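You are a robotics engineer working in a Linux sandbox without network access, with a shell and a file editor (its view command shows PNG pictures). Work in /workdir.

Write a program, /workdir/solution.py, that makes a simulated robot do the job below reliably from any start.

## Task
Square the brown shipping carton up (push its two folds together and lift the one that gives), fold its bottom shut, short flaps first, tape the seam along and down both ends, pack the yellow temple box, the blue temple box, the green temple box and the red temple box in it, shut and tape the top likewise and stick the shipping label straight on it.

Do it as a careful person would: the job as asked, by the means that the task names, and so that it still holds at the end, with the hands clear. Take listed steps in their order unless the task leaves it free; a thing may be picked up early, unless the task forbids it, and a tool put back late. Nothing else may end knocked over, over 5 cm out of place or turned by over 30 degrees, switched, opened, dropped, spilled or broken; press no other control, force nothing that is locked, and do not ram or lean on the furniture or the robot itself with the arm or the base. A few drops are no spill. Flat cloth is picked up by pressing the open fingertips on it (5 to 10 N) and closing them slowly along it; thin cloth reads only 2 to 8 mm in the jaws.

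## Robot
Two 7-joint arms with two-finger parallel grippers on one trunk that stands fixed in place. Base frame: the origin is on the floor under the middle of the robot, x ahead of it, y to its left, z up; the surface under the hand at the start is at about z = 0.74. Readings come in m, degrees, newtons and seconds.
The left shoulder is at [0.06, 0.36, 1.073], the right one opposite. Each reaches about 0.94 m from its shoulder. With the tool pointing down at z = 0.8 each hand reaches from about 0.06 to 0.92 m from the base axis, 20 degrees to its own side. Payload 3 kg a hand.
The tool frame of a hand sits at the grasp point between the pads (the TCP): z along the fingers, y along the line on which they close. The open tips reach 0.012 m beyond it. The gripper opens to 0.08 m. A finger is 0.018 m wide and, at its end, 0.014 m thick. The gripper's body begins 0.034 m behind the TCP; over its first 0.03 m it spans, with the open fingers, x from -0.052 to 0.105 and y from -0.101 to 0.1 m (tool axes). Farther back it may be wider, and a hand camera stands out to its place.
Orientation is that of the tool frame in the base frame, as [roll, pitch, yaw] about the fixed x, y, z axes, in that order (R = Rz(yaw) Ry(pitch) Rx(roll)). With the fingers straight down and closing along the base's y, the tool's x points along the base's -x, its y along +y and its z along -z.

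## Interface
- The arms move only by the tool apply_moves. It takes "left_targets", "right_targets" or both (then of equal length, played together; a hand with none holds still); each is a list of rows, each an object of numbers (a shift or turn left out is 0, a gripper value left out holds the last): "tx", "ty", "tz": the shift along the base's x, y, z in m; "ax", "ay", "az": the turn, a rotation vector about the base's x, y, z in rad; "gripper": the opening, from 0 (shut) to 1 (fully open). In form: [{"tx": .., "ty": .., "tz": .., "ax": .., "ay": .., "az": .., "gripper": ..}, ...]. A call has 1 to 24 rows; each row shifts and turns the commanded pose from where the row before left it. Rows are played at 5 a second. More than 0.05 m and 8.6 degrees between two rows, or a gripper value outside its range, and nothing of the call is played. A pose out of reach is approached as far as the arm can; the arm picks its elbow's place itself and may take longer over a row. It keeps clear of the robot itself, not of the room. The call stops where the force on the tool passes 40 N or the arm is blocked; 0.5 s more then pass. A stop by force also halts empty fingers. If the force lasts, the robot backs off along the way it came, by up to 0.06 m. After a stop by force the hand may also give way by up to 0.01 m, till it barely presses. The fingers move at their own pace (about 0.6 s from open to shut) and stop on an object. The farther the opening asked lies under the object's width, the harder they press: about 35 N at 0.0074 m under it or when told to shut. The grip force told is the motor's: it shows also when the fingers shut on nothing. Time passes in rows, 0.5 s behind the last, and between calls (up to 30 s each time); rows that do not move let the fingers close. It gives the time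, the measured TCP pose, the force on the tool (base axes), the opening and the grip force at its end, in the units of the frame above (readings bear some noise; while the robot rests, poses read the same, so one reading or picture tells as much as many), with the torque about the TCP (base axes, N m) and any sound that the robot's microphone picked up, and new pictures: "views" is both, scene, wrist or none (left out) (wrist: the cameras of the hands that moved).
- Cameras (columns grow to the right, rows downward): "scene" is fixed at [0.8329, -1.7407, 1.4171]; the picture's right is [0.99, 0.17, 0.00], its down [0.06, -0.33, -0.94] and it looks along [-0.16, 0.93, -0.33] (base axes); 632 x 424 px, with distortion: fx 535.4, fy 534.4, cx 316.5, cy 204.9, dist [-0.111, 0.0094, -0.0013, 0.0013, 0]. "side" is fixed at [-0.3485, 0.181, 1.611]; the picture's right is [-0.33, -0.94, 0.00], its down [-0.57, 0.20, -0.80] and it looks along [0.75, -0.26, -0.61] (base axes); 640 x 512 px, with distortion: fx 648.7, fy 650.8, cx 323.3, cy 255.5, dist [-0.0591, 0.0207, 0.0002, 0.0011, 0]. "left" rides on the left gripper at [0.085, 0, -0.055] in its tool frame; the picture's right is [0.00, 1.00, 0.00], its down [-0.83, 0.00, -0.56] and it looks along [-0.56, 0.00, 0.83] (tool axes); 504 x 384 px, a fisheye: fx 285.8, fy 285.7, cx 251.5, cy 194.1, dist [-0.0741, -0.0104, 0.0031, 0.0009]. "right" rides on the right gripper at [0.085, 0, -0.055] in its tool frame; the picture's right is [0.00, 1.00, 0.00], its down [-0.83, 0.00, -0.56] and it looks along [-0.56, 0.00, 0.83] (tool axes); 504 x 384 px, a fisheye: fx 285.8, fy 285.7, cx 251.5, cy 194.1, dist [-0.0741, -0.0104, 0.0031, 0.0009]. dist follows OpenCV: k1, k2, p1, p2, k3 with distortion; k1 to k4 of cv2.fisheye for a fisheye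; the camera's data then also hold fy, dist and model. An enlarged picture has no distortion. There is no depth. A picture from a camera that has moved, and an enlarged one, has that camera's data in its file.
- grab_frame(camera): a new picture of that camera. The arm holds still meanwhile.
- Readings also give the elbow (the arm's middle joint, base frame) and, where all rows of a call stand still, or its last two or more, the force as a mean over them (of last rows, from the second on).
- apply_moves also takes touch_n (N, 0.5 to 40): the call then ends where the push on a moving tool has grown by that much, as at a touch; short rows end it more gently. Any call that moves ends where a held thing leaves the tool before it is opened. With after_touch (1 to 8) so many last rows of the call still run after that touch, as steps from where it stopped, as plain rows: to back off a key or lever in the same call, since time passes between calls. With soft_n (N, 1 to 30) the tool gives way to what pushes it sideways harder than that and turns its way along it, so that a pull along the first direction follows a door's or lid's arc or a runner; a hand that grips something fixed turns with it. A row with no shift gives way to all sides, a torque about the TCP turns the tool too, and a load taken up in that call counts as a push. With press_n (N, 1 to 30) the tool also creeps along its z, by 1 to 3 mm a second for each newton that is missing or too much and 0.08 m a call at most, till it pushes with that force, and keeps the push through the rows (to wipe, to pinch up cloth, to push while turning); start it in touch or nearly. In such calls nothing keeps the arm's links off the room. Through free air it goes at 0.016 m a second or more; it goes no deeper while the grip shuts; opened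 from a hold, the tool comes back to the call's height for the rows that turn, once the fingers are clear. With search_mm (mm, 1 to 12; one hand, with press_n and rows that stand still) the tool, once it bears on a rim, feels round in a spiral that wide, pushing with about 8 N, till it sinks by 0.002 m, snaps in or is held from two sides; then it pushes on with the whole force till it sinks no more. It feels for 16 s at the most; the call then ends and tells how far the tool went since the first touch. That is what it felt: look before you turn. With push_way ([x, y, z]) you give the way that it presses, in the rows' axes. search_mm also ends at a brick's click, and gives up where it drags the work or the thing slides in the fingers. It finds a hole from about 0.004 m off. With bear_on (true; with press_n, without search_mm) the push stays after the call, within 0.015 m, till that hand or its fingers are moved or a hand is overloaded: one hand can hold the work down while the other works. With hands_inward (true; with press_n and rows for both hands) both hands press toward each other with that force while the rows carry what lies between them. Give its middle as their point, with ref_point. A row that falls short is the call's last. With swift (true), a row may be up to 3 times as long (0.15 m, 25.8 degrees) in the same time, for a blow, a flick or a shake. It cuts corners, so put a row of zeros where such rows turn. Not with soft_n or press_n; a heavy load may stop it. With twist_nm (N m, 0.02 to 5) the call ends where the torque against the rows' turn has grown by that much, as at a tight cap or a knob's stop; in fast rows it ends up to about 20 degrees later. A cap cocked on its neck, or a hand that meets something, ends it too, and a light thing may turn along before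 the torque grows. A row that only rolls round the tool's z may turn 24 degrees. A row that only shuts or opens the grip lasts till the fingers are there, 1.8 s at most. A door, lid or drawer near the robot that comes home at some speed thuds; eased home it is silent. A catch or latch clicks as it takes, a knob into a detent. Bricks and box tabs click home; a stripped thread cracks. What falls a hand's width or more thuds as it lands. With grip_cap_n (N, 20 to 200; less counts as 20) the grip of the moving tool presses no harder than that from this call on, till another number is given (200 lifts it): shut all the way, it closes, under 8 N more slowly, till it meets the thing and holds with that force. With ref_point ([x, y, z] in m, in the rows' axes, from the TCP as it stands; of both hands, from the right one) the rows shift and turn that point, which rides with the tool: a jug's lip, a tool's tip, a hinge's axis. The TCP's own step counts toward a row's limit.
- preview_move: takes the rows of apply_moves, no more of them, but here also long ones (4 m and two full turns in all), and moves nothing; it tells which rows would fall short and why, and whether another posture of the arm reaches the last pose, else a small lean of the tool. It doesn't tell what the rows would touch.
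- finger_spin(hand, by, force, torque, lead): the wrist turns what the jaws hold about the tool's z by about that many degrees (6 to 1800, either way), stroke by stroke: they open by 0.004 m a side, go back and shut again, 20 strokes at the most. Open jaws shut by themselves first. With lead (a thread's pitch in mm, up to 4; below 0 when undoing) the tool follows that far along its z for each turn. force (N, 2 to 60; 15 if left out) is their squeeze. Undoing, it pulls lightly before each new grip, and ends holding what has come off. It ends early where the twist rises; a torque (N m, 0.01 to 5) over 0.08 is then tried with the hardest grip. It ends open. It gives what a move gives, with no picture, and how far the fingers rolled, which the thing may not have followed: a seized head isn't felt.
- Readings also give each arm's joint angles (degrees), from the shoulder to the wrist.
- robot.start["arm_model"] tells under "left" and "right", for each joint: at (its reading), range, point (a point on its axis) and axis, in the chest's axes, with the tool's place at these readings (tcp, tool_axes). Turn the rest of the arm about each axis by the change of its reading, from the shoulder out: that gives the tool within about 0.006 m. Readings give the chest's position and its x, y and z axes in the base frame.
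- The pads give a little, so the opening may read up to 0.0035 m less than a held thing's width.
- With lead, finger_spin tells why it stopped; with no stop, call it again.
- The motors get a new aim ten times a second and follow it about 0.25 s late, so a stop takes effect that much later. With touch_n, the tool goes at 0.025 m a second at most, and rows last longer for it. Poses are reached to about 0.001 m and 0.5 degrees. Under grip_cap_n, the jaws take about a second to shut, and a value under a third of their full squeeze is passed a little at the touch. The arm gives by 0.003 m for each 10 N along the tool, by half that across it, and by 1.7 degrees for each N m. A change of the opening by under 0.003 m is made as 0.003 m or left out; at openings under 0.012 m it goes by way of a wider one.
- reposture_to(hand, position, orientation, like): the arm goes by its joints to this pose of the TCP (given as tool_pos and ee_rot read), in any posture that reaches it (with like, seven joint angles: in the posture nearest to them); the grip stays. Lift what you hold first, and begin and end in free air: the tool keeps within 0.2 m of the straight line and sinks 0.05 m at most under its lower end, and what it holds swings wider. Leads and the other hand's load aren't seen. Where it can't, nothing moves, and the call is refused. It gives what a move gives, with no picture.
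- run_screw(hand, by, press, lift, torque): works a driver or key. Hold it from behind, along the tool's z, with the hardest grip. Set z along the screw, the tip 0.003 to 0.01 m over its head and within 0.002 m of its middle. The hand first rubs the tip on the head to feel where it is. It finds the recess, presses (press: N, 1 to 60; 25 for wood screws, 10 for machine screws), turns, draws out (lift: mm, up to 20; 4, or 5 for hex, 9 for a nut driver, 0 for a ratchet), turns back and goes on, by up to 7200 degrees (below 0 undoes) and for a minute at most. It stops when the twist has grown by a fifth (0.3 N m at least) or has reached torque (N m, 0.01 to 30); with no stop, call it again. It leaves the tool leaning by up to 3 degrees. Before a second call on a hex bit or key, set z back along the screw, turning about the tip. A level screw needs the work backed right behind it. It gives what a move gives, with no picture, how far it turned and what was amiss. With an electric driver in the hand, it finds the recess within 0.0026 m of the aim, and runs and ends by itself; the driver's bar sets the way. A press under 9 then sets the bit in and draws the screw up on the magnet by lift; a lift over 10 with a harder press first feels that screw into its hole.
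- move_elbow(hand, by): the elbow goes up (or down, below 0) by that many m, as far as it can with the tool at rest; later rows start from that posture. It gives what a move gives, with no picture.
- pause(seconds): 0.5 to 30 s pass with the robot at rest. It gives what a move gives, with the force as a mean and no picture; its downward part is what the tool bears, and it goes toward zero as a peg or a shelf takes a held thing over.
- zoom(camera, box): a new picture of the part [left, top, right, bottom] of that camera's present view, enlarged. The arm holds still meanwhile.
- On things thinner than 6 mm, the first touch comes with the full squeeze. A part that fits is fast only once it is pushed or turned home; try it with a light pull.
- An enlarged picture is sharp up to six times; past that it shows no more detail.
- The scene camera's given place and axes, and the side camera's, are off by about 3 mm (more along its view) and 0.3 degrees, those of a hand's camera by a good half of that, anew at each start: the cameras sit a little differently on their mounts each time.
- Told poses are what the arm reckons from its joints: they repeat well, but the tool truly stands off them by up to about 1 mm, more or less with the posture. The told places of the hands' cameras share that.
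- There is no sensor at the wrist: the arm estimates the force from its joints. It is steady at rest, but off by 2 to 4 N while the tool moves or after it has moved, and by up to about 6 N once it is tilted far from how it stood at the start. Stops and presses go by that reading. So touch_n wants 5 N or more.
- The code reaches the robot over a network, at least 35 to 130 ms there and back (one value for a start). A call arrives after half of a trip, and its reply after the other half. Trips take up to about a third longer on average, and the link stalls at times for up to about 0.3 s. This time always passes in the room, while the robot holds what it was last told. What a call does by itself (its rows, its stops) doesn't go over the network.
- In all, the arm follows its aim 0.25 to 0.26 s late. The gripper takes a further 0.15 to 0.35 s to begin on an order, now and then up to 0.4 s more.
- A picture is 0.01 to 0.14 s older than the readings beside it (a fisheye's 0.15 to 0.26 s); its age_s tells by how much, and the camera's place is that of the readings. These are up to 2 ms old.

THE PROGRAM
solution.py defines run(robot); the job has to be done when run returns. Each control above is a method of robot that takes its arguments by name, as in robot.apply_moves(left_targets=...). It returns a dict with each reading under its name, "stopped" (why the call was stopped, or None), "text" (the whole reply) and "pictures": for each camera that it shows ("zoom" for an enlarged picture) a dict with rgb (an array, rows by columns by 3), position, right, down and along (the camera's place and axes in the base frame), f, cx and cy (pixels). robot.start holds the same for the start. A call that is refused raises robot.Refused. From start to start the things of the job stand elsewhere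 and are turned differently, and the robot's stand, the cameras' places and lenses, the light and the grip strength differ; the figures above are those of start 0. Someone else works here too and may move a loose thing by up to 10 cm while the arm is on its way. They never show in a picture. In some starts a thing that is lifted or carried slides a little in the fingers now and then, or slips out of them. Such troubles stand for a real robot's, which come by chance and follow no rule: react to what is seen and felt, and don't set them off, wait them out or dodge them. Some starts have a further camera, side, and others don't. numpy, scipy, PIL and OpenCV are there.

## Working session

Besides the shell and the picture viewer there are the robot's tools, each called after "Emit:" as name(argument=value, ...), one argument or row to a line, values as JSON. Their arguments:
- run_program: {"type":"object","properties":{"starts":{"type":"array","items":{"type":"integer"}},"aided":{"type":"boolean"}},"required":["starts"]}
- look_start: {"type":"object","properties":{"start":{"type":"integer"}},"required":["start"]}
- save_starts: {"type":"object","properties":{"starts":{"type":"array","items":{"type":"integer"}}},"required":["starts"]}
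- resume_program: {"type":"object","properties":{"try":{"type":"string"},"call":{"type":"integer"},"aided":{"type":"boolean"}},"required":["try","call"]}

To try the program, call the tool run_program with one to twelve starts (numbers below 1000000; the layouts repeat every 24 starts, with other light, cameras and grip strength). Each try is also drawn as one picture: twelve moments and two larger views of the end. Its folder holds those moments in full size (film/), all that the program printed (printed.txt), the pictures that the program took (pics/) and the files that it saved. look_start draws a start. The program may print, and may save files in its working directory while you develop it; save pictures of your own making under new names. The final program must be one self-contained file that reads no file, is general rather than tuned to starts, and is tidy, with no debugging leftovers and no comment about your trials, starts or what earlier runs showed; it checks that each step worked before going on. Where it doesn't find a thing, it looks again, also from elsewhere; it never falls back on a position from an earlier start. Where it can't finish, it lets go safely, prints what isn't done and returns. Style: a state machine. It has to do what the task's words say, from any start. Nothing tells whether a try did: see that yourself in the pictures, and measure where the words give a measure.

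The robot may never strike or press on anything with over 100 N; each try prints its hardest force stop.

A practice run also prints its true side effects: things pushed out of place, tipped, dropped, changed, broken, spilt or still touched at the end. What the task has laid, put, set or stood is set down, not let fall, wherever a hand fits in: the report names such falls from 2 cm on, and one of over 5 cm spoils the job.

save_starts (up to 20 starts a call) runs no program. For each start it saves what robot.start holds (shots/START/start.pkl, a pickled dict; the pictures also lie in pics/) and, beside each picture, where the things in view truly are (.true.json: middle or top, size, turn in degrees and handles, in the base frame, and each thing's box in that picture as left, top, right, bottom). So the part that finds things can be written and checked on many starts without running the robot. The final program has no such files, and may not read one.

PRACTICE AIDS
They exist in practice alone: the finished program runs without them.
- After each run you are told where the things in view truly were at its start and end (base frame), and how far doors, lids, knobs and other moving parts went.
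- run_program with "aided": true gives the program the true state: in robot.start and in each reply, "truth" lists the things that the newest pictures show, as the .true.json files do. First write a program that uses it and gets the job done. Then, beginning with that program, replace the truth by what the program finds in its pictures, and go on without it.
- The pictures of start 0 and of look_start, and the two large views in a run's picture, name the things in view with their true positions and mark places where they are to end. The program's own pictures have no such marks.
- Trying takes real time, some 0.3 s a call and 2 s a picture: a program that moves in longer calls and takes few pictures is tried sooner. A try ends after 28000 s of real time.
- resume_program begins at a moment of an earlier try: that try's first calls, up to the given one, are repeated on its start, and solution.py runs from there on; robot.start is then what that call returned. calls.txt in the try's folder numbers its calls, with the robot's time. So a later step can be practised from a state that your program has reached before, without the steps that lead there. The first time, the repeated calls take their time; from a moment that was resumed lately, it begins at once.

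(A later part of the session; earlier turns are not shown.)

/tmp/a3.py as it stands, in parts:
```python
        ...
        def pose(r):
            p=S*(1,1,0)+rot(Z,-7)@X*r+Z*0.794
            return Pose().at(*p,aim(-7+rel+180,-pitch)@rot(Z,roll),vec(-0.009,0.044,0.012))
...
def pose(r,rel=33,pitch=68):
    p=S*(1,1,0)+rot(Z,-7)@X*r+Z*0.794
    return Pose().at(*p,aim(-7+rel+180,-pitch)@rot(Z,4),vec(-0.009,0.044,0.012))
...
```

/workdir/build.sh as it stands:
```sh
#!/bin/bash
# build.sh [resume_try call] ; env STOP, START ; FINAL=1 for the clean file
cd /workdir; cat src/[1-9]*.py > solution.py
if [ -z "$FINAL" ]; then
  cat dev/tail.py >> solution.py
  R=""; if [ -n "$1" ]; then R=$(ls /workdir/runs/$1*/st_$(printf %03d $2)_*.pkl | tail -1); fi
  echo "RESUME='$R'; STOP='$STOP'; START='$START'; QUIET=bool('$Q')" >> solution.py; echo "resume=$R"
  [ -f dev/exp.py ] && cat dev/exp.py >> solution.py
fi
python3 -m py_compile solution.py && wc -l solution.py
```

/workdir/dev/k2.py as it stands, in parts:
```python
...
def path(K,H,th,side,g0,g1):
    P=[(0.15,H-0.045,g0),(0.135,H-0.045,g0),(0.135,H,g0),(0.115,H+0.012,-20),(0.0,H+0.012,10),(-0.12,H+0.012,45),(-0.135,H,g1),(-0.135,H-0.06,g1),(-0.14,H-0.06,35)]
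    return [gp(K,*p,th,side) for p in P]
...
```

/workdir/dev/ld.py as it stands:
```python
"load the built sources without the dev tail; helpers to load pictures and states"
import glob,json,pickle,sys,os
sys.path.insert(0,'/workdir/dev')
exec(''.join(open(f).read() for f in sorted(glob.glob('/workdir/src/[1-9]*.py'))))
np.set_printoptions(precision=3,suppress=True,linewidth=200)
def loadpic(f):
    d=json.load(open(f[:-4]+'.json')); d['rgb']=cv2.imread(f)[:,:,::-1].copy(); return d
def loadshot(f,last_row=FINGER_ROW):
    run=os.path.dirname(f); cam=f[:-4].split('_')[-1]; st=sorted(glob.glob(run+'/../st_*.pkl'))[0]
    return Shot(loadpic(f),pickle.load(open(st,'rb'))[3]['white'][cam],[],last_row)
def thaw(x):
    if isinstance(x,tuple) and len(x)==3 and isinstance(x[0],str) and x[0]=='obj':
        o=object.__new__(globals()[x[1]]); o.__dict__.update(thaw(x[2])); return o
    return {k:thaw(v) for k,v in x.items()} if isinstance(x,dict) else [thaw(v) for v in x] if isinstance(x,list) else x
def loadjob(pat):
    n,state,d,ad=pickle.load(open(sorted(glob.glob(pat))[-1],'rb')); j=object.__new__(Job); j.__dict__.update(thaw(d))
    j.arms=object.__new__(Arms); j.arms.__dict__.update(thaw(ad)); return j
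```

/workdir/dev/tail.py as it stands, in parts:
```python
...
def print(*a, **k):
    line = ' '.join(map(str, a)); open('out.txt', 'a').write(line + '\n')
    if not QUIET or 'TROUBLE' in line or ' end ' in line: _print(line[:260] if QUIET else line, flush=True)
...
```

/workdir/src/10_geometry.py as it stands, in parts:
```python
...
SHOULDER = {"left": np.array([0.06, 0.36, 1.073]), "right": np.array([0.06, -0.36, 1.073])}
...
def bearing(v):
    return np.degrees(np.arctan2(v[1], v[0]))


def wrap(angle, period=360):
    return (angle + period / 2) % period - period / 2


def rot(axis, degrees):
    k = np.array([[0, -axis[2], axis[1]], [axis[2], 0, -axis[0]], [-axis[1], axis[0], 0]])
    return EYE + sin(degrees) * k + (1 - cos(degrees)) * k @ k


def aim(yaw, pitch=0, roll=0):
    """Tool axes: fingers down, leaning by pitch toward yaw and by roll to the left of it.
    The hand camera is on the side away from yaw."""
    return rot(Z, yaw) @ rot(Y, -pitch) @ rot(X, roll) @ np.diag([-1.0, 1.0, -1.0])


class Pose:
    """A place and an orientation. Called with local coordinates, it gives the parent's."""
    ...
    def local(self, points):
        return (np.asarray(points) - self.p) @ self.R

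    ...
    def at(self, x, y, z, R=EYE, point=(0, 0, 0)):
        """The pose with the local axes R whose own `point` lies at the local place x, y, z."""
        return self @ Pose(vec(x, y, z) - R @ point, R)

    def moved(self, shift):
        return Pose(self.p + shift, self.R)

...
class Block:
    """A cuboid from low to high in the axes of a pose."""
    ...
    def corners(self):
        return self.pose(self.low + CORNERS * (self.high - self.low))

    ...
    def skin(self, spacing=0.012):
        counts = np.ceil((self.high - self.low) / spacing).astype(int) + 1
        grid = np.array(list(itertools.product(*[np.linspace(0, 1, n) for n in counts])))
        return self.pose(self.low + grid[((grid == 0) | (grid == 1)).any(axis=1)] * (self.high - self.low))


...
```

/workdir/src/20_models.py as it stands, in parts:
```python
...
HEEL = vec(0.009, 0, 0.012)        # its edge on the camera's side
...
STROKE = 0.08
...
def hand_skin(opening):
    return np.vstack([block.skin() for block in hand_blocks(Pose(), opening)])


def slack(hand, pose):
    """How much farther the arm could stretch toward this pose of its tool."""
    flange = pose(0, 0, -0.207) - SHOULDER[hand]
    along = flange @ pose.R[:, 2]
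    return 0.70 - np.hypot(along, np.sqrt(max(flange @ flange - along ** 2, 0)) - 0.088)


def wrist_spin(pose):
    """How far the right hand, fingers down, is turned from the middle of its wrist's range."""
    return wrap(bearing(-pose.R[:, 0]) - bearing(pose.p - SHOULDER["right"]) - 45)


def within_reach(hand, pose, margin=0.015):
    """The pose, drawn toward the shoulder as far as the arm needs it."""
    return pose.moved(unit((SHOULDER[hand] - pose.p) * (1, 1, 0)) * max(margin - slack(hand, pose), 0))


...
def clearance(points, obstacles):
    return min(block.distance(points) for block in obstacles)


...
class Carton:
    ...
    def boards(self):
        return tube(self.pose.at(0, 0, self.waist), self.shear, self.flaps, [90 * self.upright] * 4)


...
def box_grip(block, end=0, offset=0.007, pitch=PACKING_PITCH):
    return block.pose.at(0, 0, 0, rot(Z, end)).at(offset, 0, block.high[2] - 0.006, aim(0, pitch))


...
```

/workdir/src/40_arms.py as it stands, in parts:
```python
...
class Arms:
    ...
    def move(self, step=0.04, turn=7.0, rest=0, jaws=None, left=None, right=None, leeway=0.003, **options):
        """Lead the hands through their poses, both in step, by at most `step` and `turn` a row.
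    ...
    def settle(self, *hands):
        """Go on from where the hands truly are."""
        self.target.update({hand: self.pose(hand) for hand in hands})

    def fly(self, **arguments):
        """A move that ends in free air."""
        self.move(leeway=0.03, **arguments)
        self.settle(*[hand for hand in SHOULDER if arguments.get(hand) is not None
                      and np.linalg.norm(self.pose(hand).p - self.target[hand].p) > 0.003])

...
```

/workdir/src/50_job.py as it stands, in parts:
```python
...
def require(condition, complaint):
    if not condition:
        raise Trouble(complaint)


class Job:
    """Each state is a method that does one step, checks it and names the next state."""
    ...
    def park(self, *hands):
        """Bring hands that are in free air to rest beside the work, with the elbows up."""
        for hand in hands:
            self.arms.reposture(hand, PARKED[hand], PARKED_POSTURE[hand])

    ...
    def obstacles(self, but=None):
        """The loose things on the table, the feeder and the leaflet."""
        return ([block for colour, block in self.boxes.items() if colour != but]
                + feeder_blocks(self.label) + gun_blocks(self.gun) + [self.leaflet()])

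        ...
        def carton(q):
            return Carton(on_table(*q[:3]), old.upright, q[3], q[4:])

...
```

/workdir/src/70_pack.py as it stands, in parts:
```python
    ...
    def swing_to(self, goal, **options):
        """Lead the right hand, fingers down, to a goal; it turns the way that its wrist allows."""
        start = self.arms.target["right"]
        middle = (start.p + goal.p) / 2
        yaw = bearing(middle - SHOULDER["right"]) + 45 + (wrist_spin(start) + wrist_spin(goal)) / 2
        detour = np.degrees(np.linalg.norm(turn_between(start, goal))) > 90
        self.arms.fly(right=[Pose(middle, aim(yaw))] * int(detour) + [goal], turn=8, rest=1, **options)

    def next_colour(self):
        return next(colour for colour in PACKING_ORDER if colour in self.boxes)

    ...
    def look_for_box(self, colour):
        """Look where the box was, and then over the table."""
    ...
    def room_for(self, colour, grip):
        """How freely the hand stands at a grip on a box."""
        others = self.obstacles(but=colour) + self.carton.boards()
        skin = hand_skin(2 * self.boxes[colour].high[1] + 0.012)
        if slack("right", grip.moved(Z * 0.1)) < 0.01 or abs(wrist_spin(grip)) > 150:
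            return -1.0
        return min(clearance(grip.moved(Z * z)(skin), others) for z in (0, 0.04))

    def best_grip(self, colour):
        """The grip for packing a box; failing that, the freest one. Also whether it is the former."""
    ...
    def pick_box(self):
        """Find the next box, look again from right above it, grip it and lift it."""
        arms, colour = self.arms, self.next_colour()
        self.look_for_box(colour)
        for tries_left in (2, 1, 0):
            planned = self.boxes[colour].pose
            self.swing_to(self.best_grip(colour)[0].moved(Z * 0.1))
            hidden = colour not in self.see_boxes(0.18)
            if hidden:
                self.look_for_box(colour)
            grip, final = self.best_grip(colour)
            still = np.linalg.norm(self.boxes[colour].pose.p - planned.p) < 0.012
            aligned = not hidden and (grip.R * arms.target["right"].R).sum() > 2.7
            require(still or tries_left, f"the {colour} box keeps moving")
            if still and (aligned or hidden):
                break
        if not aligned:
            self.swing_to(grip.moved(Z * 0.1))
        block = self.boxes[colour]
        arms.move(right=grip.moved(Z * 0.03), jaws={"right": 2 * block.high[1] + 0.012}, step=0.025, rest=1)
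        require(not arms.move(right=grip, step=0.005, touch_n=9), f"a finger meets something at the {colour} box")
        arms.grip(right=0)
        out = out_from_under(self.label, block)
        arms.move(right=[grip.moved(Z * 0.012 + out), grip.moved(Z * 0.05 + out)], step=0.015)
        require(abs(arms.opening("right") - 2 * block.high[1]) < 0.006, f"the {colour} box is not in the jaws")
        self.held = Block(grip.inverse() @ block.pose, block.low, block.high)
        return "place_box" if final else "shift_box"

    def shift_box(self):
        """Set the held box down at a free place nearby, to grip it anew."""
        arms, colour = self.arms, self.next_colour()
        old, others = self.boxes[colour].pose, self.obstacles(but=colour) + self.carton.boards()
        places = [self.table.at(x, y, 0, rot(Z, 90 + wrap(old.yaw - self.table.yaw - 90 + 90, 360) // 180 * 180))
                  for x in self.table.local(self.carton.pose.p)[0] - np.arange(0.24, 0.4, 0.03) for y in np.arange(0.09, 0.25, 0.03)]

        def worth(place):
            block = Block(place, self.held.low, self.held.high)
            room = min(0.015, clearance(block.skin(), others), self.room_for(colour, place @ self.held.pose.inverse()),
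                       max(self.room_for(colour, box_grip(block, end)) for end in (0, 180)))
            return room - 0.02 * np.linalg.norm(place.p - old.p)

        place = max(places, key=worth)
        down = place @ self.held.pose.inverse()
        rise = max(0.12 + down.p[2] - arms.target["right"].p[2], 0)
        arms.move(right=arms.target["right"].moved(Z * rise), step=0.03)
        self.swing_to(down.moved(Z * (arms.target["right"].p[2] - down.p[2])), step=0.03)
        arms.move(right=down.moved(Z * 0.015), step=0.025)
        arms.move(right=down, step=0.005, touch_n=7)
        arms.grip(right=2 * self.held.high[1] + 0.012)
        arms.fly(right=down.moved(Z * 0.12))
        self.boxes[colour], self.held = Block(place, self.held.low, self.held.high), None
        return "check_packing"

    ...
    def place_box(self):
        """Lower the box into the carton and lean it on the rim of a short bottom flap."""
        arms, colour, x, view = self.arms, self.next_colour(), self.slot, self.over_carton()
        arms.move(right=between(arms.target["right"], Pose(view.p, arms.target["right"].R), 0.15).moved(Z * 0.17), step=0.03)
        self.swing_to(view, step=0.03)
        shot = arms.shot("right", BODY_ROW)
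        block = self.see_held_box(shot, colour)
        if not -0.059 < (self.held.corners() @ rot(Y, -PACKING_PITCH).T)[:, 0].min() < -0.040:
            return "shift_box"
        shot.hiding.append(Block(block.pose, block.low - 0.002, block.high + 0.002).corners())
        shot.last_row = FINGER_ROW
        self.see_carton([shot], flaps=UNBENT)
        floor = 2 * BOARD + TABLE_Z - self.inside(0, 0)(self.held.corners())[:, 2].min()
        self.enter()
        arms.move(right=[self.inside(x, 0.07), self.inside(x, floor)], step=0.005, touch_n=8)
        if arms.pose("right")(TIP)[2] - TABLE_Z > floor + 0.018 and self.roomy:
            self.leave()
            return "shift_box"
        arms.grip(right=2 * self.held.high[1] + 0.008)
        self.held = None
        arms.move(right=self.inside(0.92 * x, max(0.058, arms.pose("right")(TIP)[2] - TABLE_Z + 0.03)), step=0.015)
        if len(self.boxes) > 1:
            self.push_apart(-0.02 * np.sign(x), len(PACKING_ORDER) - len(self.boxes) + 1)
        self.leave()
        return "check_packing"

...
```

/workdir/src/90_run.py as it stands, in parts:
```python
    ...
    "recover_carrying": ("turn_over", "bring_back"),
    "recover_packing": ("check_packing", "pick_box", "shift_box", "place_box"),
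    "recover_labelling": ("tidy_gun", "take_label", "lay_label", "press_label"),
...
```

```bash
cd /workdir && python3 - <<'E'
p='src/70_pack.py'; s=open(p).read()
old='''            planned = self.boxes[colour].pose
            self.swing_to(self.best_grip(colour)[0].moved(Z * 0.1))
'''
new='''            planned, above = self.boxes[colour].pose, self.best_grip(colour)[0].moved(Z * 0.1)
            if clearance(above(hand_skin(STROKE)), self.carton.boards()) < 0.006 or slack("right", above) < 0:
                return "draw_box"
            self.swing_to(above)
'''
assert old in s; s=s.replace(old,new)
old='''    def shift_box(self):
'''
new='''    def draw_box(self):
        """Draw a box that lies too far off or too near the carton into the open, with the fingertips on its top."""
        arms, colour = self.arms, self.next_colour()
        block, others = self.boxes[colour], self.obstacles(but=colour) + self.carton.boards()

        def room(hand):
            return min(clearance(hand(hand_skin(0)), others), slack("right", hand.moved(Z * 0.1)),
                       0.001 * (130 - abs(wrist_spin(hand))), 0.015)

        def gain(shift):
            there = Block(block.pose.moved(shift), block.low, block.high)
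            return min(room(touch.moved(shift)), self.table.local(there.corners())[:, 1].min(),
                       *[clearance(block.skin() + shift * share, others) + 0.01 for share in (0.4, 0.7, 1)],
                       max(self.room_for(colour, box_grip(there, end)) for end in (0, 180))) - 0.03 * np.linalg.norm(shift)

        touch = max((Pose().at(*block.pose(0, 0, block.high[2]), aim(yaw, pitch), HEEL)
                     for pitch in (10, 22, 35) for yaw in range(0, 360, 20)), key=room)
        shift = max((rot(Z, course) @ X * length for length in (0.03, 0.06, 0.1, 0.14) for course in range(0, 360, 30)), key=gain)
        self.swing_to(touch.moved(Z * 0.1), jaws={"right": 0})
        arms.move(right=touch.moved(Z * 0.012), step=0.025)
        require(arms.move(right=touch.moved(-Z * 0.012), step=0.002, touch_n=7), f"the {colour} box is not felt")
        arms.move(right=arms.target["right"].moved(shift), step=0.01)
        arms.fly(right=arms.target["right"].moved(Z * 0.14))
        block.pose = block.pose.moved(shift)
        return "pick_box"

    def shift_box(self):
'''
assert old in s; s=s.replace(old,new); open(p,'w').write(s)
p='src/90_run.py'; s=open(p).read()
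s=s.replace('"pick_box", "shift_box"','"pick_box", "draw_box", "shift_box"'); open(p,'w').write(s)
E
cat > /tmp/d5.py <<'E'
import sys; sys.path.insert(0,'/workdir/dev')
from ins import *
n=0
for f in sorted(glob.glob('runs/0[7-9]*/st_*_place_box.pkl')+glob.glob('runs/0[7-9]*/st_*_shift_box.pkl')):
    try:
        j=loadjob(f); c=j.next_colour(); a=j.best_grip(c)[0].moved(Z*0.1)
    except Exception as e: continue
    cl,sl=clearance(a(hand_skin(STROKE)),j.carton.boards()),slack('right',a); n+=1
    if cl<0.012 or sl<0.015: print(f,c,round(cl,4),round(sl,4))
print(n)
E
python3 /tmp/d5.py; ls runs/096_start175/st_*box.pkl runs/096_start179/st_*box.pkl
```

```text
230
runs/096_start175/st_204_pick_box.pkl
runs/096_start175/st_212_place_box.pkl
runs/096_start175/st_230_pick_box.pkl
runs/096_start175/st_238_place_box.pkl
runs/096_start175/st_256_pick_box.pkl
runs/096_start175/st_265_place_box.pkl
runs/096_start175/st_284_pick_box.pkl
runs/096_start175/st_292_place_box.pkl
runs/096_start179/st_207_pick_box.pkl
runs/096_start179/st_215_place_box.pkl
runs/096_start179/st_233_pick_box.pkl
runs/096_start179/st_241_place_box.pkl
runs/096_start179/st_259_pick_box.pkl
runs/096_start179/st_267_place_box.pkl
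runs/096_start179/st_285_pick_box.pkl
runs/096_start179/st_293_shift_box.pkl
runs/096_start179/st_302_pick_box.pkl
runs/096_start179/st_310_place_box.pkl
```

```bash
cd /workdir && cat > /tmp/d6.py <<'E'
import sys; sys.path.insert(0,'/workdir/dev')
from ins import *
for f in ('runs/096_start175/st_204_pick_box.pkl','runs/096_start179/st_285_pick_box.pkl'):
  j=loadjob(f); print('carton',j.table.local(j.carton.pose.p),'label',j.table.local(j.label.p),'sh',j.table.local(SHOULDER['right']))
  for c,b in j.boxes.items(): print(c,j.carton.pose.local(b.pose.p),round(wrap(b.pose.yaw-j.carton.pose.yaw,180)),j.table.local(b.pose.p),round(slack('right',box_grip(b).moved(Z*0.1)),3))
E
python3 /tmp/d6.py
```

```text
carton [0.082 0.13  0.   ] label [-0.234  0.388  0.075] sh [-0.278 -0.365  0.333]
yellow [-0.211 -0.173  0.   ] -55 [-0.19   0.101  0.   ] 0.281
blue [-0.295 -0.216  0.   ] -8 [-0.283  0.112  0.   ] 0.289
green [-0.293 -0.05   0.   ] -55 [-0.191  0.249  0.   ] 0.136
red [-0.36  -0.094  0.   ] -59 [-0.27  0.25  0.  ] 0.141
carton [0.088 0.134 0.   ] label [-0.243  0.462  0.075] sh [-0.346 -0.299  0.333]
red [-0.261  0.113  0.   ] 47 [-0.062  0.375  0.   ] 0.075
```

```bash
cd /workdir && cat > dev/exp.py <<'E'
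def spoil(s):
    a, c = s.arms, s.next_colour(); s.look_for_box(c); b = s.boxes[c]
    shift = s.carton.pose(-0.09, -0.15, 0) - b.pose.p
    touch = Pose().at(*b.pose(0, 0, b.high[2]), aim(s.carton.pose.yaw + 90, 25), HEEL)
    s.swing_to(touch.moved(Z * 0.1), jaws={"right": 0}); a.move(right=touch.moved(Z * 0.012), step=0.025)
    a.move(right=touch.moved(-Z * 0.012), step=0.002, touch_n=7); a.move(right=a.target["right"].moved(shift), step=0.01)
    a.fly(right=a.target["right"].moved(Z * 0.25)); b.pose = b.pose.moved(shift); return 'pick_box'
Job.spoil = spoil
E
START=spoil STOP=place_box ./build.sh 096_start175 204; rm dev/exp.py
```

```text
resume=/workdir/runs/096_start175/st_204_pick_box.pkl
2261 solution.py
```

Emit:
resume_program(
  try="096_start175",
  call=204,
  aided=true,
)

```text
start 175: the program ran to its end; ended at 442 s after 15 calls; force stops 0; side effects: ship yellow is still touched; picture: runs/099_start175/film.png
truly, at the start (base frame, m): brown shipping carton middle [0.645, -0.168, 0.742], turned -45.0 degrees; yellow temple box middle [0.457, -0.094, 0.757], turned 47.0 degrees; brown shipping carton inside top [0.613, -0.2, 0.828], turned -45.0 degrees; blue temple box middle [0.4, -0.018, 0.757], turned -88.0 degrees; green temple box middle [0.564, 0.012, 0.757], turned 46.0 degrees; red temple box middle [0.507, 0.068, 0.757], turned 43.0 degrees; shipping label middle [0.634, 0.139, 0.815], turned -45.0 degrees; brown shipping carton left bottom flap middle [0.556, -0.207, 0.749], turned to 0.0 degrees (shut 90.0, open 0.0); brown shipping carton front bottom flap middle [0.578, -0.235, 0.742], turned to 0.0 degrees (shut 90.0, open 0.0); label feeder middle [0.653, 0.158, 0.777], turned -45.0 degrees;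 brown shipping carton left wall middle [0.62, -0.144, 0.749], turned to 2.0 degrees (shut 90.0, open 0.0); brown shipping carton left top flap middle [0.684, -0.08, 0.749], turned to 0.0 degrees (shut 90.0, open 0.0); brown shipping carton back bottom flap middle [0.699, -0.355, 0.752], turned to 0.0 degrees (shut 90.0, open 0.0); brown shipping carton front top flap middle [0.711, -0.102, 0.742], turned to 0.0 degrees (shut 90.0, open 0.0); brown shipping carton back wall middle [0.765, -0.289, 0.752], turned to 178.0 degrees (shut 90.0, open 0.0); brown shipping carton right bottom flap middle [0.726, -0.377, 0.745], turned to -0.0 degrees (shut 90.0, open 0.0)
truly, at the end (base frame, m): brown shipping carton middle [0.748, -0.246, 0.792], turned -78.0 degrees; yellow temple box middle [0.457, -0.095, 0.807], turned 47.0 degrees; brown shipping carton inside top [0.663, -0.264, 0.748], turned -78.0 degrees; blue temple box middle [0.4, -0.018, 0.757], turned -88.0 degrees; green temple box middle [0.564, 0.012, 0.757], turned 46.0 degrees; red temple box middle [0.507, 0.068, 0.757], turned 43.0 degrees; shipping label middle [0.634, 0.139, 0.815], turned -45.0 degrees; brown shipping carton left wall middle [0.639, -0.147, 0.792], turned to 87.7 degrees (shut 90.0, open 0.0); brown shipping carton left top flap middle [0.639, -0.147, 0.882], turned to -0.4 degrees (shut 90.0, open 0.0); brown shipping carton left bottom flap middle [0.649, -0.189, 0.746], turned to 89.8 degrees (shut 90.0, open 0.0); brown shipping carton back wall middle [0.579, -0.287, 0.792], turned to 92.3 degrees (shut 90.0, open 0.0); brown shipping carton back top flap middle [0.58, -0.287, 0.886], turned to 1.2 degrees (shut 90.0, open 0.0); brown shipping carton back bottom flap middle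 [0.622, -0.279, 0.742], turned to 90.1 degrees (shut 90.0, open 0.0); brown shipping carton front bottom flap middle [0.706, -0.255, 0.742], turned to 90.1 degrees (shut 90.0, open 0.0); label feeder middle [0.653, 0.158, 0.777], turned -45.0 degrees; brown shipping carton front top flap middle [0.747, -0.246, 0.886], turned to 0.8 degrees (shut 90.0, open 0.0)
truly, parts that move: brown shipping carton left bottom flap turns from 90 (shut) to 0 (open) degrees: 0 at the start, -0.1 to 130.6 on the way, 89.8 at the end; brown shipping carton front bottom flap turns from 90 (shut) to 0 (open) degrees: 0 at the start, -1.5 to 90.3 on the way, 90.1 at the end; brown shipping carton left wall turns from 90 (shut) to 0 (open) degrees: 2 at the start, 2 to 132.6 on the way, 87.7 at the end; brown shipping carton left top flap turns from 90 (shut) to 0 (open) degrees: 0 at the start, -0.5 to 0 on the way, -0.4 at the end; brown shipping carton back bottom flap turns from 90 (shut) to 0 (open) degrees: 0 at the start, -5 to 90.3 on the way, 90.1 at the end; brown shipping carton front top flap turns from 90 (shut) to 0 (open) degrees: 0 at the start, -0.3 to 2.3 on the way, 0.8 at the end; brown shipping carton back wall turns from 90 (shut) to 0 (open) degrees: 178 at the start, 47.4 to 178 on the way, 92.3 at the end; brown shipping carton right bottom flap turns from 90 (shut) to 0 (open) degrees: -0 at the start, -0.3 to 131.4 on the way, 89.8 at the end
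204 spoil t=412 real=0
  206 boxes y[-0 2]0 b[1 1]-0 g[-0 2]-0 r[-1 1]-0
211 pick_box t=428 real=15
  213 boxes y[-1 2]0 b[1 1]-0 g[-0 2]-0 r[-2 2]0
  215 boxes y[-0 3]0 b[0 1]-0 g[-1 2]0 r[-2 1]0
219 end place_box real=29 ['pack the boxes', 'fold its top', 'tape its top', 'put the tape gun back', 'stick the label on straight'] {'pick_box': 1}
```

```bash
cd /workdir && cut -c1-230 runs/099_start175/log.txt | sed -n 1,9p
```

```text
205 apply_moves t=414.1 r[449 -98 996] F[1 -1 -2] w80.1 q[8 -6 26 136 3 55 -2]    | Kb90 Fb90 Lb90 Lw88  cart[-6 -1] 0.8
206 grab_frame t=None     | Kb90 Fb90 Lb90 Lw88  cart[-6 -1] 0.8
207 apply_moves t=419.2 r[462 -94 889] F[-0 -0 1] w0.0 q[6 7 20 147 -72 8 85]    | Kb90 Fb90 Lb90 Lw88  cart[-6 -1] 0.8
208 apply_moves t=420.5 r[462 -94 802] F[-0 -0 1] w0.0 q[9 23 17 137 -108 12 118]    | Kb90 Fb90 Lb90 Lw88  cart[-6 -1] 0.8
209 apply_moves t=422.8 r[462 -94 789] F[-1 -1 0] w0.0 q[1 26 25 136 -111 16 118]  stopped in row 9 (right hand): the force on the tool changed by as much as was asked; the commanded pose now lies on the row's line, as far along a
210 apply_moves t=426.0 r[504 -208 789] F[1 -0 0] w0.0 q[-24 29 33 137 -122 13 110]    | Kb90 Fb90 Lb90 Lw88 Rb90  cart[-6 -1] 0.8
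211 apply_moves t=428.4 r[504 -208 1038] F[0 0 -0] w0.0 q[-1 -21 22 154 9 21 2]    | Kb90 Fb90 Lb90 Lw88 Rb90  cart[-6 -1] 0.8
212 apply_moves t=430.0 r[495 -211 996] F[-1 0 -0] w79.5 q[-2 -7 21 138 3 54 -2]    | Kb90 Fb90 Lb90 Lw88 Rb90  cart[-6 -1] 0.8
213 grab_frame t=None     | Kb90 Lb90 Lw88  cart[-6 -1] 0.8
```

```bash
cd /workdir && python3 - <<'E'
p='src/70_pack.py'; s=open(p).read()
old='''        arms.move(right=arms.target["right"].moved(shift), step=0.01)
'''
new='''        arms.move(right=[arms.target["right"].moved(shift * share - Z * 0.002) for share in (0, 1)], step=0.01)
'''
assert old in s; s=s.replace(old,new); open(p,'w').write(s)
E
cat > dev/exp.py <<'E'
def spoil(s):
    a, c = s.arms, s.next_colour(); s.look_for_box(c); b = s.boxes[c]
    shift = s.carton.pose(-0.09, -0.15, 0) - b.pose.p
    touch = Pose().at(*b.pose(0, 0, b.high[2]), aim(s.carton.pose.yaw + 90, 25), HEEL)
    s.swing_to(touch.moved(Z * 0.1), jaws={"right": 0}); a.move(right=touch.moved(Z * 0.012), step=0.025)
    a.move(right=touch.moved(-Z * 0.012), step=0.002, touch_n=7); a.move(right=[a.target["right"].moved(shift * k - Z * 0.002) for k in (0, 1)], step=0.01)
    a.fly(right=a.target["right"].moved(Z * 0.25)); b.pose = b.pose.moved(shift); return 'pick_box'
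Job.spoil = spoil
E
START=spoil STOP=place_box ./build.sh 096_start175 204; rm dev/exp.py
```

```text
resume=/workdir/runs/096_start175/st_204_pick_box.pkl
2261 solution.py
```

Emit:
resume_program(
  try="096_start175",
  call=204,
  aided=true,
)

```text
start 175: the program ran to its end; ended at 471 s after 31 calls; force stops 0; side effects: ship yellow is still touched; picture: runs/100_start175/film.png
truly, at the start (base frame, m): brown shipping carton middle [0.645, -0.168, 0.742], turned -45.0 degrees; yellow temple box middle [0.457, -0.094, 0.757], turned 47.0 degrees; brown shipping carton inside top [0.613, -0.2, 0.828], turned -45.0 degrees; blue temple box middle [0.4, -0.018, 0.757], turned -88.0 degrees; green temple box middle [0.564, 0.012, 0.757], turned 46.0 degrees; red temple box middle [0.507, 0.068, 0.757], turned 43.0 degrees; shipping label middle [0.634, 0.139, 0.815], turned -45.0 degrees; brown shipping carton left bottom flap middle [0.556, -0.207, 0.749], turned to 0.0 degrees (shut 90.0, open 0.0); brown shipping carton front bottom flap middle [0.578, -0.235, 0.742], turned to 0.0 degrees (shut 90.0, open 0.0); label feeder middle [0.653, 0.158, 0.777], turned -45.0 degrees; brown shipping carton left wall middle [0.62, -0.144, 0.749], turned to 2.0 degrees (shut 90.0, open 0.0); brown shipping carton left top flap middle [0.684, -0.08, 0.749], turned to 0.0 degrees (shut 90.0, open 0.0); brown shipping carton back bottom flap middle [0.699, -0.355, 0.752], turned to 0.0 degrees (shut 90.0, open 0.0); brown shipping carton front top flap middle [0.711, -0.102, 0.742], turned to 0.0 degrees (shut 90.0, open 0.0); brown shipping carton back wall middle [0.765, -0.289, 0.752], turned to 178.0 degrees (shut 90.0, open 0.0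); brown shipping carton right bottom flap middle [0.726, -0.377, 0.745], turned to -0.0 degrees (shut 90.0, open 0.0)
truly, at the end (base frame, m): brown shipping carton middle [0.748, -0.246, 0.792], turned -78.0 degrees; yellow temple box middle [0.468, -0.085, 0.807], turned 45.0 degrees; brown shipping carton inside top [0.663, -0.264, 0.748], turned -78.0 degrees; blue temple box middle [0.398, -0.016, 0.757], turned -88.0 degrees; green temple box middle [0.564, 0.012, 0.757], turned 46.0 degrees; red temple box middle [0.507, 0.068, 0.757], turned 43.0 degrees; shipping label middle [0.634, 0.139, 0.815], turned -45.0 degrees; brown shipping carton left wall middle [0.639, -0.147, 0.792], turned to 87.7 degrees (shut 90.0, open 0.0); brown shipping carton left top flap middle [0.639, -0.147, 0.882], turned to -0.4 degrees (shut 90.0, open 0.0); brown shipping carton left bottom flap middle [0.649, -0.189, 0.746], turned to 89.8 degrees (shut 90.0, open 0.0); brown shipping carton back wall middle [0.579, -0.287, 0.792], turned to 92.3 degrees (shut 90.0, open 0.0); brown shipping carton back top flap middle [0.58, -0.287, 0.886], turned to 1.2 degrees (shut 90.0, open 0.0); brown shipping carton back bottom flap middle [0.622, -0.279, 0.742], turned to 90.1 degrees (shut 90.0, open 0.0); brown shipping carton front bottom flap middle [0.706, -0.255, 0.742], turned to 90.1 degrees (shut 90.0, open 0.0); label feeder middle [0.653, 0.158, 0.777], turned -45.0 degrees; brown shipping carton front top flap middle [0.747, -0.246, 0.886], turned to 0.8 degrees (shut 90.0, open 0.0)
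truly, parts that move: brown shipping carton left bottom flap turns from 90 (shut) to 0 (open) degrees: 0 at the start, 0 to 89.8 on the way, 89.8 at the end; brown shipping carton front bottom flap turns from 90 (shut) to 0 (open) degrees: 0 at the start, 0 to 90.1 on the way, 90.1 at the end; brown shipping carton left wall turns from 90 (shut) to 0 (open) degrees: 2 at the start, 2 to 87.7 on the way, 87.7 at the end; brown shipping carton left top flap turns from 90 (shut) to 0 (open) degrees: 0 at the start, -0.4 to 0 on the way, -0.4 at the end; brown shipping carton back bottom flap turns from 90 (shut) to 0 (open) degrees: 0 at the start, 0 to 90.1 on the way, 90.1 at the end; brown shipping carton front top flap turns from 90 (shut) to 0 (open) degrees: 0 at the start, 0 to 0.8 on the way, 0.8 at the end; brown shipping carton back wall turns from 90 (shut) to 0 (open) degrees: 178 at the start, 92.3 to 178 on the way, 92.3 at the end; brown shipping carton right bottom flap turns from 90 (shut) to 0 (open) degrees: -0 at the start, -0 to 89.8 on the way, 89.8 at the end
204 spoil t=412 real=0
  206 boxes y[-1 2]0 b[1 1]-1 g[-0 2]-0 r[-2 1]0
211 pick_box t=428 real=13
  213 boxes MOVED yellow[42 -111 0] y[-1 3]1 b[1 1]-0 g[-1 2]0 r[-2 2]-0
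  215 boxes y[-2 2]1 b[-2 1]-0 g[-2 1]-0 r[-4 -1]1
219 shift_box t=443 real=28
225 check_packing t=451 real=37
  227 see d[1 -0] y-78.6 sh93 fl[2 1 2 1] s0.76 err[-3 -0] 0.6 Kb90 Fb90 Lb90 Lw88 Rb90 
  227 inside  | true 
227 pick_box t=454 real=41
  229 boxes MOVED yellow[-32 121 0] y[-1 2]0 b[0 2]-0 g[-1 2]0 r[-2 1]0
  231 boxes y[-1 2]0 b[1 2]0 g[-7 2]0 r[-2 1]-0
235 end place_box real=57 ['pack the boxes', 'fold its top', 'tape its top', 'put the tape gun back', 'stick the label on straight'] {'pick_box': 2, 'shift_box': 1}
```

```bash
cd /workdir && cat > dev/exp.py <<'E'
def spoil(s):
    a, c = s.arms, s.next_colour(); s.look_for_box(c); b = s.boxes[c]
    mid, shift = s.carton.pose(-0.12, -0.17, 0) - b.pose.p, s.carton.pose(0.0, -0.128, 0) - b.pose.p
    touch = Pose().at(*b.pose(0, 0, b.high[2]), aim(s.carton.pose.yaw + 90, 30), HEEL)
    s.swing_to(touch.moved(Z * 0.1), jaws={"right": 0}); a.move(right=touch.moved(Z * 0.012), step=0.025)
    a.move(right=touch.moved(-Z * 0.012), step=0.002, touch_n=7); a.move(right=[a.target["right"].moved(k - Z * 0.0015) for k in (0, mid, shift)], step=0.01)
    a.fly(right=a.target["right"].moved(Z * 0.25)); b.pose = b.pose.moved(shift); return 'check_packing'
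Job.spoil = spoil
E
START=spoil STOP=place_box ./build.sh 096_start175 204; rm dev/exp.py
```

```text
resume=/workdir/runs/096_start175/st_204_pick_box.pkl
2261 solution.py
```

Emit:
resume_program(
  try="096_start175",
  call=204,
)

```text
start 175: the program ran to its end; ended at 548 s after 63 calls; force stops 1, the hardest at 40 N; side effects: ship yellow is still touched; picture: runs/101_start175/film.png
truly, at the start (base frame, m): brown shipping carton middle [0.645, -0.168, 0.742], turned -45.0 degrees; yellow temple box middle [0.457, -0.094, 0.757], turned 47.0 degrees; brown shipping carton inside top [0.613, -0.2, 0.828], turned -45.0 degrees; blue temple box middle [0.4, -0.018, 0.757], turned -88.0 degrees; green temple box middle [0.564, 0.012, 0.757], turned 46.0 degrees; red temple box middle [0.507, 0.068, 0.757], turned 43.0 degrees; shipping label middle [0.634, 0.139, 0.815], turned -45.0 degrees; brown shipping carton left bottom flap middle [0.556, -0.207, 0.749], turned to 0.0 degrees (shut 90.0, open 0.0); brown shipping carton front bottom flap middle [0.578, -0.235, 0.742], turned to 0.0 degrees (shut 90.0, open 0.0); label feeder middle [0.653, 0.158, 0.777], turned -45.0 degrees; brown shipping carton left wall middle [0.62, -0.144, 0.749], turned to 2.0 degrees (shut 90.0, open 0.0); brown shipping carton left top flap middle [0.684, -0.08, 0.749], turned to 0.0 degrees (shut 90.0, open 0.0); brown shipping carton back bottom flap middle [0.699, -0.355, 0.752], turned to 0.0 degrees (shut 90.0, open 0.0); brown shipping carton front top flap middle [0.711, -0.102, 0.742], turned to 0.0 degrees (shut 90.0, open 0.0); brown shipping carton back wall middle [0.765, -0.289, 0.752], turned to 178.0 degrees (shut 90.0, open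 0.0); brown shipping carton right bottom flap middle [0.726, -0.377, 0.745], turned to -0.0 degrees (shut 90.0, open 0.0)
truly, at the end (base frame, m): brown shipping carton middle [0.757, -0.25, 0.792], turned -80.0 degrees; yellow temple box middle [0.472, -0.087, 0.807], turned 45.0 degrees; brown shipping carton inside top [0.672, -0.264, 0.748], turned -80.0 degrees; blue temple box middle [0.4, -0.018, 0.757], turned -88.0 degrees; green temple box middle [0.564, 0.012, 0.757], turned 46.0 degrees; red temple box middle [0.507, 0.068, 0.757], turned 43.0 degrees; shipping label middle [0.634, 0.139, 0.815], turned -45.0 degrees; brown shipping carton left wall middle [0.652, -0.147, 0.792], turned to 87.7 degrees (shut 90.0, open 0.0); brown shipping carton left top flap middle [0.652, -0.147, 0.882], turned to -0.4 degrees (shut 90.0, open 0.0); brown shipping carton left bottom flap middle [0.661, -0.19, 0.746], turned to 89.8 degrees (shut 90.0, open 0.0); brown shipping carton back wall middle [0.587, -0.285, 0.792], turned to 92.3 degrees (shut 90.0, open 0.0); brown shipping carton back top flap middle [0.588, -0.285, 0.886], turned to 1.2 degrees (shut 90.0, open 0.0); brown shipping carton back bottom flap middle [0.63, -0.278, 0.742], turned to 90.1 degrees (shut 90.0, open 0.0); label feeder middle [0.653, 0.158, 0.777], turned -45.0 degrees; brown shipping carton front bottom flap middle [0.715, -0.257, 0.742], turned to 90.1 degrees (shut 90.0, open 0.0); brown shipping carton front top flap middle [0.757, -0.25, 0.886], turned to 0.8 degrees (shut 90.0, open 0.0)
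truly, parts that move: brown shipping carton left bottom flap turns from 90 (shut) to 0 (open) degrees: 0 at the start, 0 to 89.8 on the way, 89.8 at the end; brown shipping carton front bottom flap turns from 90 (shut) to 0 (open) degrees: 0 at the start, 0 to 90.1 on the way, 90.1 at the end; brown shipping carton left wall turns from 90 (shut) to 0 (open) degrees: 2 at the start, 2 to 87.7 on the way, 87.7 at the end; brown shipping carton left top flap turns from 90 (shut) to 0 (open) degrees: 0 at the start, -0.4 to 0 on the way, -0.4 at the end; brown shipping carton back bottom flap turns from 90 (shut) to 0 (open) degrees: 0 at the start, 0 to 90.1 on the way, 90.1 at the end; brown shipping carton front top flap turns from 90 (shut) to 0 (open) degrees: 0 at the start, 0 to 0.8 on the way, 0.8 at the end; brown shipping carton back wall turns from 90 (shut) to 0 (open) degrees: 178 at the start, 92.3 to 178 on the way, 92.3 at the end; brown shipping carton right bottom flap turns from 90 (shut) to 0 (open) degrees: -0 at the start, -0 to 89.8 on the way, 89.8 at the end
204 spoil t=412 real=0
  206 boxes y b g r
211 check_packing t=430 real=13
  213 see d[2 8] y-80.4 sh92 fl[2 1 2 1] s0.79
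  213 inside  | true 
213 pick_box t=433 real=17
  215 boxes MOVED yellow[67 -173 0] y b g r
215 draw_box t=436 real=23
219 TROUBLE draw_box stopped in row 3 (right hand): the force on the tool passed its limit at 40 N (the readings are from after the stop); the commande ['draw_box:1708', 'move:710']
  219   l[-584 -279 400] F[-1 2 1] w80 e1 r[-26 -140 49] F[2 0 0] w1 e0
219 recover_packing t=446 real=29
220 check_packing t=449 real=30
  222 see d[-1 0] y-80.4 sh92 fl[2 1 2 1] s0.76
  222 inside  | true 
222 pick_box t=451 real=35
  224 boxes y b g r
224 draw_box t=456 real=41
226 TROUBLE draw_box a pose is out of reach ['draw_box:1706', 'move:710']
  226   l[-584 -279 400] F[0 4 -1] w80 e0 r[-28 -141 83] F[0 0 1] w0 e0
226 recover_packing t=464 real=46
227 check_packing t=466 real=47
  229 see d[1 -0] y-80.4 sh92 fl[2 1 2 1] s0.76
  229 inside  | true 
229 pick_box t=468 real=52
  231 boxes y b g r
231 draw_box t=474 real=56
233 TROUBLE draw_box a pose is out of reach ['draw_box:1706', 'move:710']
  233   l[-584 -280 400] F[-1 1 -2] w80 e0 r[-29 -142 82] F[0 -0 0] w0 e0
233 recover_packing t=480 real=60
234 check_packing t=482 real=61
  236 see d[-0 0] y-80.4 sh92 fl[2 1 2 1] s0.75
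  236 inside  | true 
236 pick_box t=484 real=65
  238 boxes y b g r
238 draw_box t=489 real=71
243 pick_box t=503 real=79
  245 boxes MOVED yellow[-59 102 0] y b g r
  247 boxes y b g r
251 shift_box t=518 real=93
257 check_packing t=528 real=101
  259 see d[1 -1] y-80.3 sh92 fl[2 1 2 1] s0.76
  259 inside  | true 
259 pick_box t=530 real=106
  261 boxes MOVED yellow[5 77 0] y b g r
  263 boxes y b g r
267 end place_box real=123 ['pack the boxes', 'fold its top', 'tape its top', 'put the tape gun back', 'stick the label on straight'] {'pick_box': 6, 'shift_box': 1}
```

```bash
cd /workdir && cut -c1-260 runs/101_start175/log.txt | sed -n '12,15p;21,22p;28,29p;35,39p'; cat > /tmp/d7.py <<'E'
import sys; sys.path.insert(0,'/workdir/dev')
from ins import *
for n in (215,224,238):
    j=loadjob(f'runs/101_start175/st_{n}_draw_box.pkl'); c=j.next_colour(); block=j.boxes[c]; others=j.obstacles(but=c)+j.carton.boards()
    def room(hand): return min(clearance(hand(hand_skin(0)), others), slack("right", hand.moved(Z * 0.1)),0.001 * (130 - abs(wrist_spin(hand))), 0.015)
    C=[(room(t),pitch,yaw,wrist_spin(t)) for pitch in (10,22,35) for yaw in range(0,360,20) for t in [Pose().at(*block.pose(0, 0, block.high[2]), aim(yaw, pitch), HEEL)]]
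    print(n,j.carton.pose.local(block.pose.p),wrap(block.pose.yaw-j.carton.pose.yaw,180),np.linalg.norm((block.pose.p-SHOULDER['right'])[:2]),bearing(block.pose.p-SHOULDER['right']),[np.round(x,3) for x in sorted(C)[::-1][:5]])
E
python3 /tmp/d7.py
```

```text
216 apply_moves t=441.6 r[531 -269 889] F[0 -0 1] w0.0 q[-51 11 53 147 -69 9 67]    |  
217 apply_moves t=442.9 r[531 -268 800] F[0 -0 -0] w0.0 q[-39 30 40 138 -106 16 97]    |  
218 apply_moves t=445.1 r[531 -268 789] F[-1 1 1] w0.0 q[-39 32 39 137 -108 18 98]  stopped in row 9 (right hand): the force on the tool changed by as much as was asked; the commanded pose now lies on the row's line, as far along as the tool got  |  
219 apply_moves t=446.2 r[530 -267 789] F[1 -2 0] w1.1 q[-39 32 40 137 -108 18 99]  stopped in row 3 (right hand): the force on the tool passed its limit at 40 N (the readings are from after the stop); the commanded pose is now the measured one  |  
225 apply_moves t=462.2 r[529 -266 889] F[0 -2 1] w0.0 q[-110 -17 122 159 -12 -23 30]    |  
226 apply_moves t=463.7 r[530 -265 823] F[0 -0 1] w0.0 q[-139 -27 154 155 1 -33 20]   right hand out of reach, approached as far as the arm can: row 4 (row 4: joint 6 at its end (1 is at the shoulder); short by 0.023 m and 0.0 degrees) |  
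232 apply_moves t=478.3 r[528 -265 890] F[-1 -0 1] w0.0 q[-142 -11 162 158 23 -23 -2]    |  
233 apply_moves t=479.6 r[528 -265 822] F[-0 -0 0] w0.0 q[-137 -27 152 156 0 -33 21]   right hand out of reach, approached as far as the arm can: row 4 (row 4: joint 6 at its end (1 is at the shoulder); short by 0.021 m and 0.0 degrees) |  
239 apply_moves t=493.3 r[531 -266 888] F[-0 -0 1] w0.0 q[-94 -18 117 148 62 7 -33]    |  
240 apply_moves t=495.4 r[531 -267 801] F[1 -0 0] w0.0 q[-112 -34 138 137 104 10 -68]    |  
241 apply_moves t=497.9 r[530 -267 788] F[-0 0 2] w0.0 q[-112 -36 138 136 108 11 -71]  stopped in row 9 (right hand): the force on the tool changed by as much as was asked; the commanded pose now lies on the row's line, as far along as the tool got  |  
242 apply_moves t=501.4 r[461 -146 788] F[3 -2 7] w0.0 q[-89 -38 137 139 104 6 -46]    |  
243 apply_moves t=502.9 r[460 -145 926] F[0 1 0] w0.0 q[-47 -31 89 153 55 19 -5]    |  
215 [-0.027 -0.145  0.   ] -44.25495758566359 0.4751371738724825 11.196471298666346 [array([  0.015,  35.   ,  20.   , -36.205]), array([  0.015,  35.   ,   0.   , -56.185]), array([  0.015,  22.   ,  20.   , -36.267]), array([  0.015,  22.   ,   0.   , -56.107]), array([  0.003,  10.   , 100.   ,  42.986])]
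224 [-0.027 -0.142  0.   ] -44.508477059376986 0.47778248721850225 11.370475802859024 [array([  0.015,  35.   ,  20.   , -36.379]), array([  0.015,  35.   ,   0.   , -56.359]), array([  0.014,  22.   ,   0.   , -56.28 ]), array([  0.014,  22.   ,  20.   , -36.439]), array([  0.   ,  10.   , 100.   ,  42.817])]
238 [-0.028 -0.144  0.   ] -44.13079228516054 0.476808296742224 11.413100656159175 [array([  0.015,  35.   ,  20.   , -36.422]), array([  0.015,  35.   ,   0.   , -56.401]), array([  0.015,  22.   ,   0.   , -56.322]), array([  0.015,  22.   ,  20.   , -36.482]), array([  0.001,  10.   , 100.   ,  42.773])]
```

```bash
cd /workdir && python3 - <<'E'
p='src/70_pack.py'; s=open(p).read()
old=s[s.index('        self.swing_to(touch.moved(Z * 0.1), jaws={"right": 0})'):s.index('        block.pose = block.pose.moved(shift)')]
new='''        self.swing_to(touch.moved(Z * 0.12), jaws={"right": 0})
        arms.move(right=touch.moved(Z * 0.012), step=0.025)
        require(arms.move(right=touch.moved(-Z * 0.012), step=0.002, touch_n=7), f"the {colour} box is not felt")
        touch = arms.target["right"]
        arms.move(right=[touch.moved(-Z * 0.001), touch.moved(shift - Z * 0.001)], step=0.006, press_n=6, push_way=[0, 0, -1])
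        arms.settle("right")
        arms.fly(right=within_reach("right", arms.target["right"].moved(Z * 0.22)))
        self.park("right")
'''
s=s.replace(old,new)
old='''        self.held = None
        return "check_packing"

    def bring_back'''
new='''        self.held = None
        self.park("right")
        return "check_packing"

    def bring_back'''
assert old in s; s=s.replace(old,new)
s=s.replace('''        block.pose = block.pose.moved(shift)
        return "pick_box"''','''        block.pose = block.pose.moved(shift)
        return "check_packing"''')
open(p,'w').write(s)
E
STOP=place_box ./build.sh 101_start175 215
```

```text
resume=/workdir/runs/101_start175/st_215_draw_box.pkl
2257 solution.py
```

Emit:
resume_program(
  try="101_start175",
  call=11,
)

```text
start 175: the program ran to its end; ended at 73 s after 20 calls; force stops 1, the hardest at 46 N; side effects: none; picture: runs/102_start175/film.png
truly, at the start (base frame, m): brown shipping carton middle [0.645, -0.168, 0.742], turned -45.0 degrees; yellow temple box middle [0.457, -0.094, 0.757], turned 47.0 degrees; brown shipping carton inside top [0.613, -0.2, 0.828], turned -45.0 degrees; blue temple box middle [0.4, -0.018, 0.757], turned -88.0 degrees; green temple box middle [0.564, 0.012, 0.757], turned 46.0 degrees; red temple box middle [0.507, 0.068, 0.757], turned 43.0 degrees; shipping label middle [0.634, 0.139, 0.815], turned -45.0 degrees; brown shipping carton left bottom flap middle [0.556, -0.207, 0.749], turned to 0.0 degrees (shut 90.0, open 0.0); brown shipping carton front bottom flap middle [0.578, -0.235, 0.742], turned to 0.0 degrees (shut 90.0, open 0.0); label feeder middle [0.653, 0.158, 0.777], turned -45.0 degrees; brown shipping carton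 left wall middle [0.62, -0.144, 0.749], turned to 2.0 degrees (shut 90.0, open 0.0); brown shipping carton left top flap middle [0.684, -0.08, 0.749], turned to 0.0 degrees (shut 90.0, open 0.0); brown shipping carton back bottom flap middle [0.699, -0.355, 0.752], turned to 0.0 degrees (shut 90.0, open 0.0); brown shipping carton front top flap middle [0.711, -0.102, 0.742], turned to 0.0 degrees (shut 90.0, open 0.0); brown shipping carton back wall middle [0.765, -0.289, 0.752], turned to 178.0 degrees (shut 90.0, open 0.0); brown shipping carton right bottom flap middle [0.726, -0.377, 0.745], turned to -0.0 degrees (shut 90.0, open 0.0)
truly, at the end (base frame, m): brown shipping carton middle [0.635, -0.165, 0.742], turned -47.0 degrees; yellow temple box middle [0.457, -0.094, 0.757], turned 47.0 degrees; brown shipping carton inside top [0.602, -0.195, 0.828], turned -47.0 degrees; blue temple box middle [0.4, -0.018, 0.757], turned -88.0 degrees; green temple box middle [0.564, 0.012, 0.757], turned 46.0 degrees; red temple box middle [0.507, 0.068, 0.757], turned 43.0 degrees; shipping label middle [0.634, 0.139, 0.815], turned -45.0 degrees; brown shipping carton back bottom flap middle [0.682, -0.353, 0.752], turned to 0.1 degrees (shut 90.0, open 0.0); brown shipping carton right bottom flap middle [0.709, -0.376, 0.745], turned to 0.2 degrees (shut 90.0, open 0.0)
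truly, parts that move: brown shipping carton left bottom flap turns from 90 (shut) to 0 (open) degrees: 0 at the start, 0 to 0 on the way, 0 at the end; brown shipping carton front bottom flap turns from 90 (shut) to 0 (open) degrees: 0 at the start, 0 to 0.3 on the way, 0.3 at the end; brown shipping carton left wall turns from 90 (shut) to 0 (open) degrees: 2 at the start, 2 to 6.4 on the way, 2 at the end; brown shipping carton left top flap turns from 90 (shut) to 0 (open) degrees: 0 at the start, 0 to 0.1 on the way, 0.1 at the end; brown shipping carton back bottom flap turns from 90 (shut) to 0 (open) degrees: 0 at the start, 0 to 0.1 on the way, 0.1 at the end; brown shipping carton front top flap turns from 90 (shut) to 0 (open) degrees: 0 at the start, 0 to 0.3 on the way, 0.3 at the end; brown shipping carton back wall turns from 90 (shut) to 0 (open) degrees: 178 at the start, 173.6 to 178 on the way, 178 at the end; brown shipping carton right bottom flap turns from 90 (shut) to 0 (open) degrees: -0 at the start, -0 to 0.2 on the way, 0.2 at the end
215 draw_box t=22 real=0
216 TROUBLE draw_box stopped in row 3 (right hand): the force on the tool passed its limit at 46 N (the readings are from after the stop); the commande ['draw_box:1705', 'swing_to:1607']
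  216   l[-205 -114 12] F[-3 -2 -1] w0 e8 r[154 117 40] F[3 3 1] w0 e0
216 recover_packing t=23 real=3
218 check_packing t=28 real=5
  220 see d[0 0] y-80.4 sh92 fl[2 1 2 1] s-0.03
220 TROUBLE check_packing the standing carton is not where it was ['check_packing:1824', 'li:2215']
  220   l[-205 -114 12] F[0 1 -0] w0 e8 r[-1 39 354] F[-0 -0 -2] w0 e1
220 recover_packing t=31 real=11
222 check_packing t=37 real=14
  224 see d[0 0] y-80.4 sh92 fl[2 1 2 1] s-0.05
224 TROUBLE check_packing the standing carton is not where it was ['check_packing:1824', 'li:2215']
  224   l[-205 -113 12] F[0 2 -0] w0 e8 r[-1 38 354] F[-0 -0 -1] w0 e1
224 recover_packing t=40 real=22
226 check_packing t=48 real=26
  228 see d[0 0] y-80.4 sh92 fl[2 1 2 1] s-0.04
228 TROUBLE check_packing the standing carton is not where it was ['check_packing:1824', 'li:2215']
  228   l[-205 -114 12] F[0 -0 -1] w0 e8 r[-0 38 355] F[-0 -1 -0] w0 e0
228 recover_packing t=50 real=31
230 check_packing t=56 real=34
  232 see d[0 0] y-80.4 sh92 fl[2 1 2 1] s0.01
232 TROUBLE check_packing the standing carton is not where it was ['check_packing:1824', 'li:2215']
  232   l[-205 -114 12] F[-1 2 -0] w0 e8 r[-0 39 355] F[1 1 -1] w0 e1
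232 give_up t=59 real=40
235 end None real=48 ['pack the boxes', 'fold its top', 'tape its top', 'put the tape gun back', 'stick the label on straight'] {}
```

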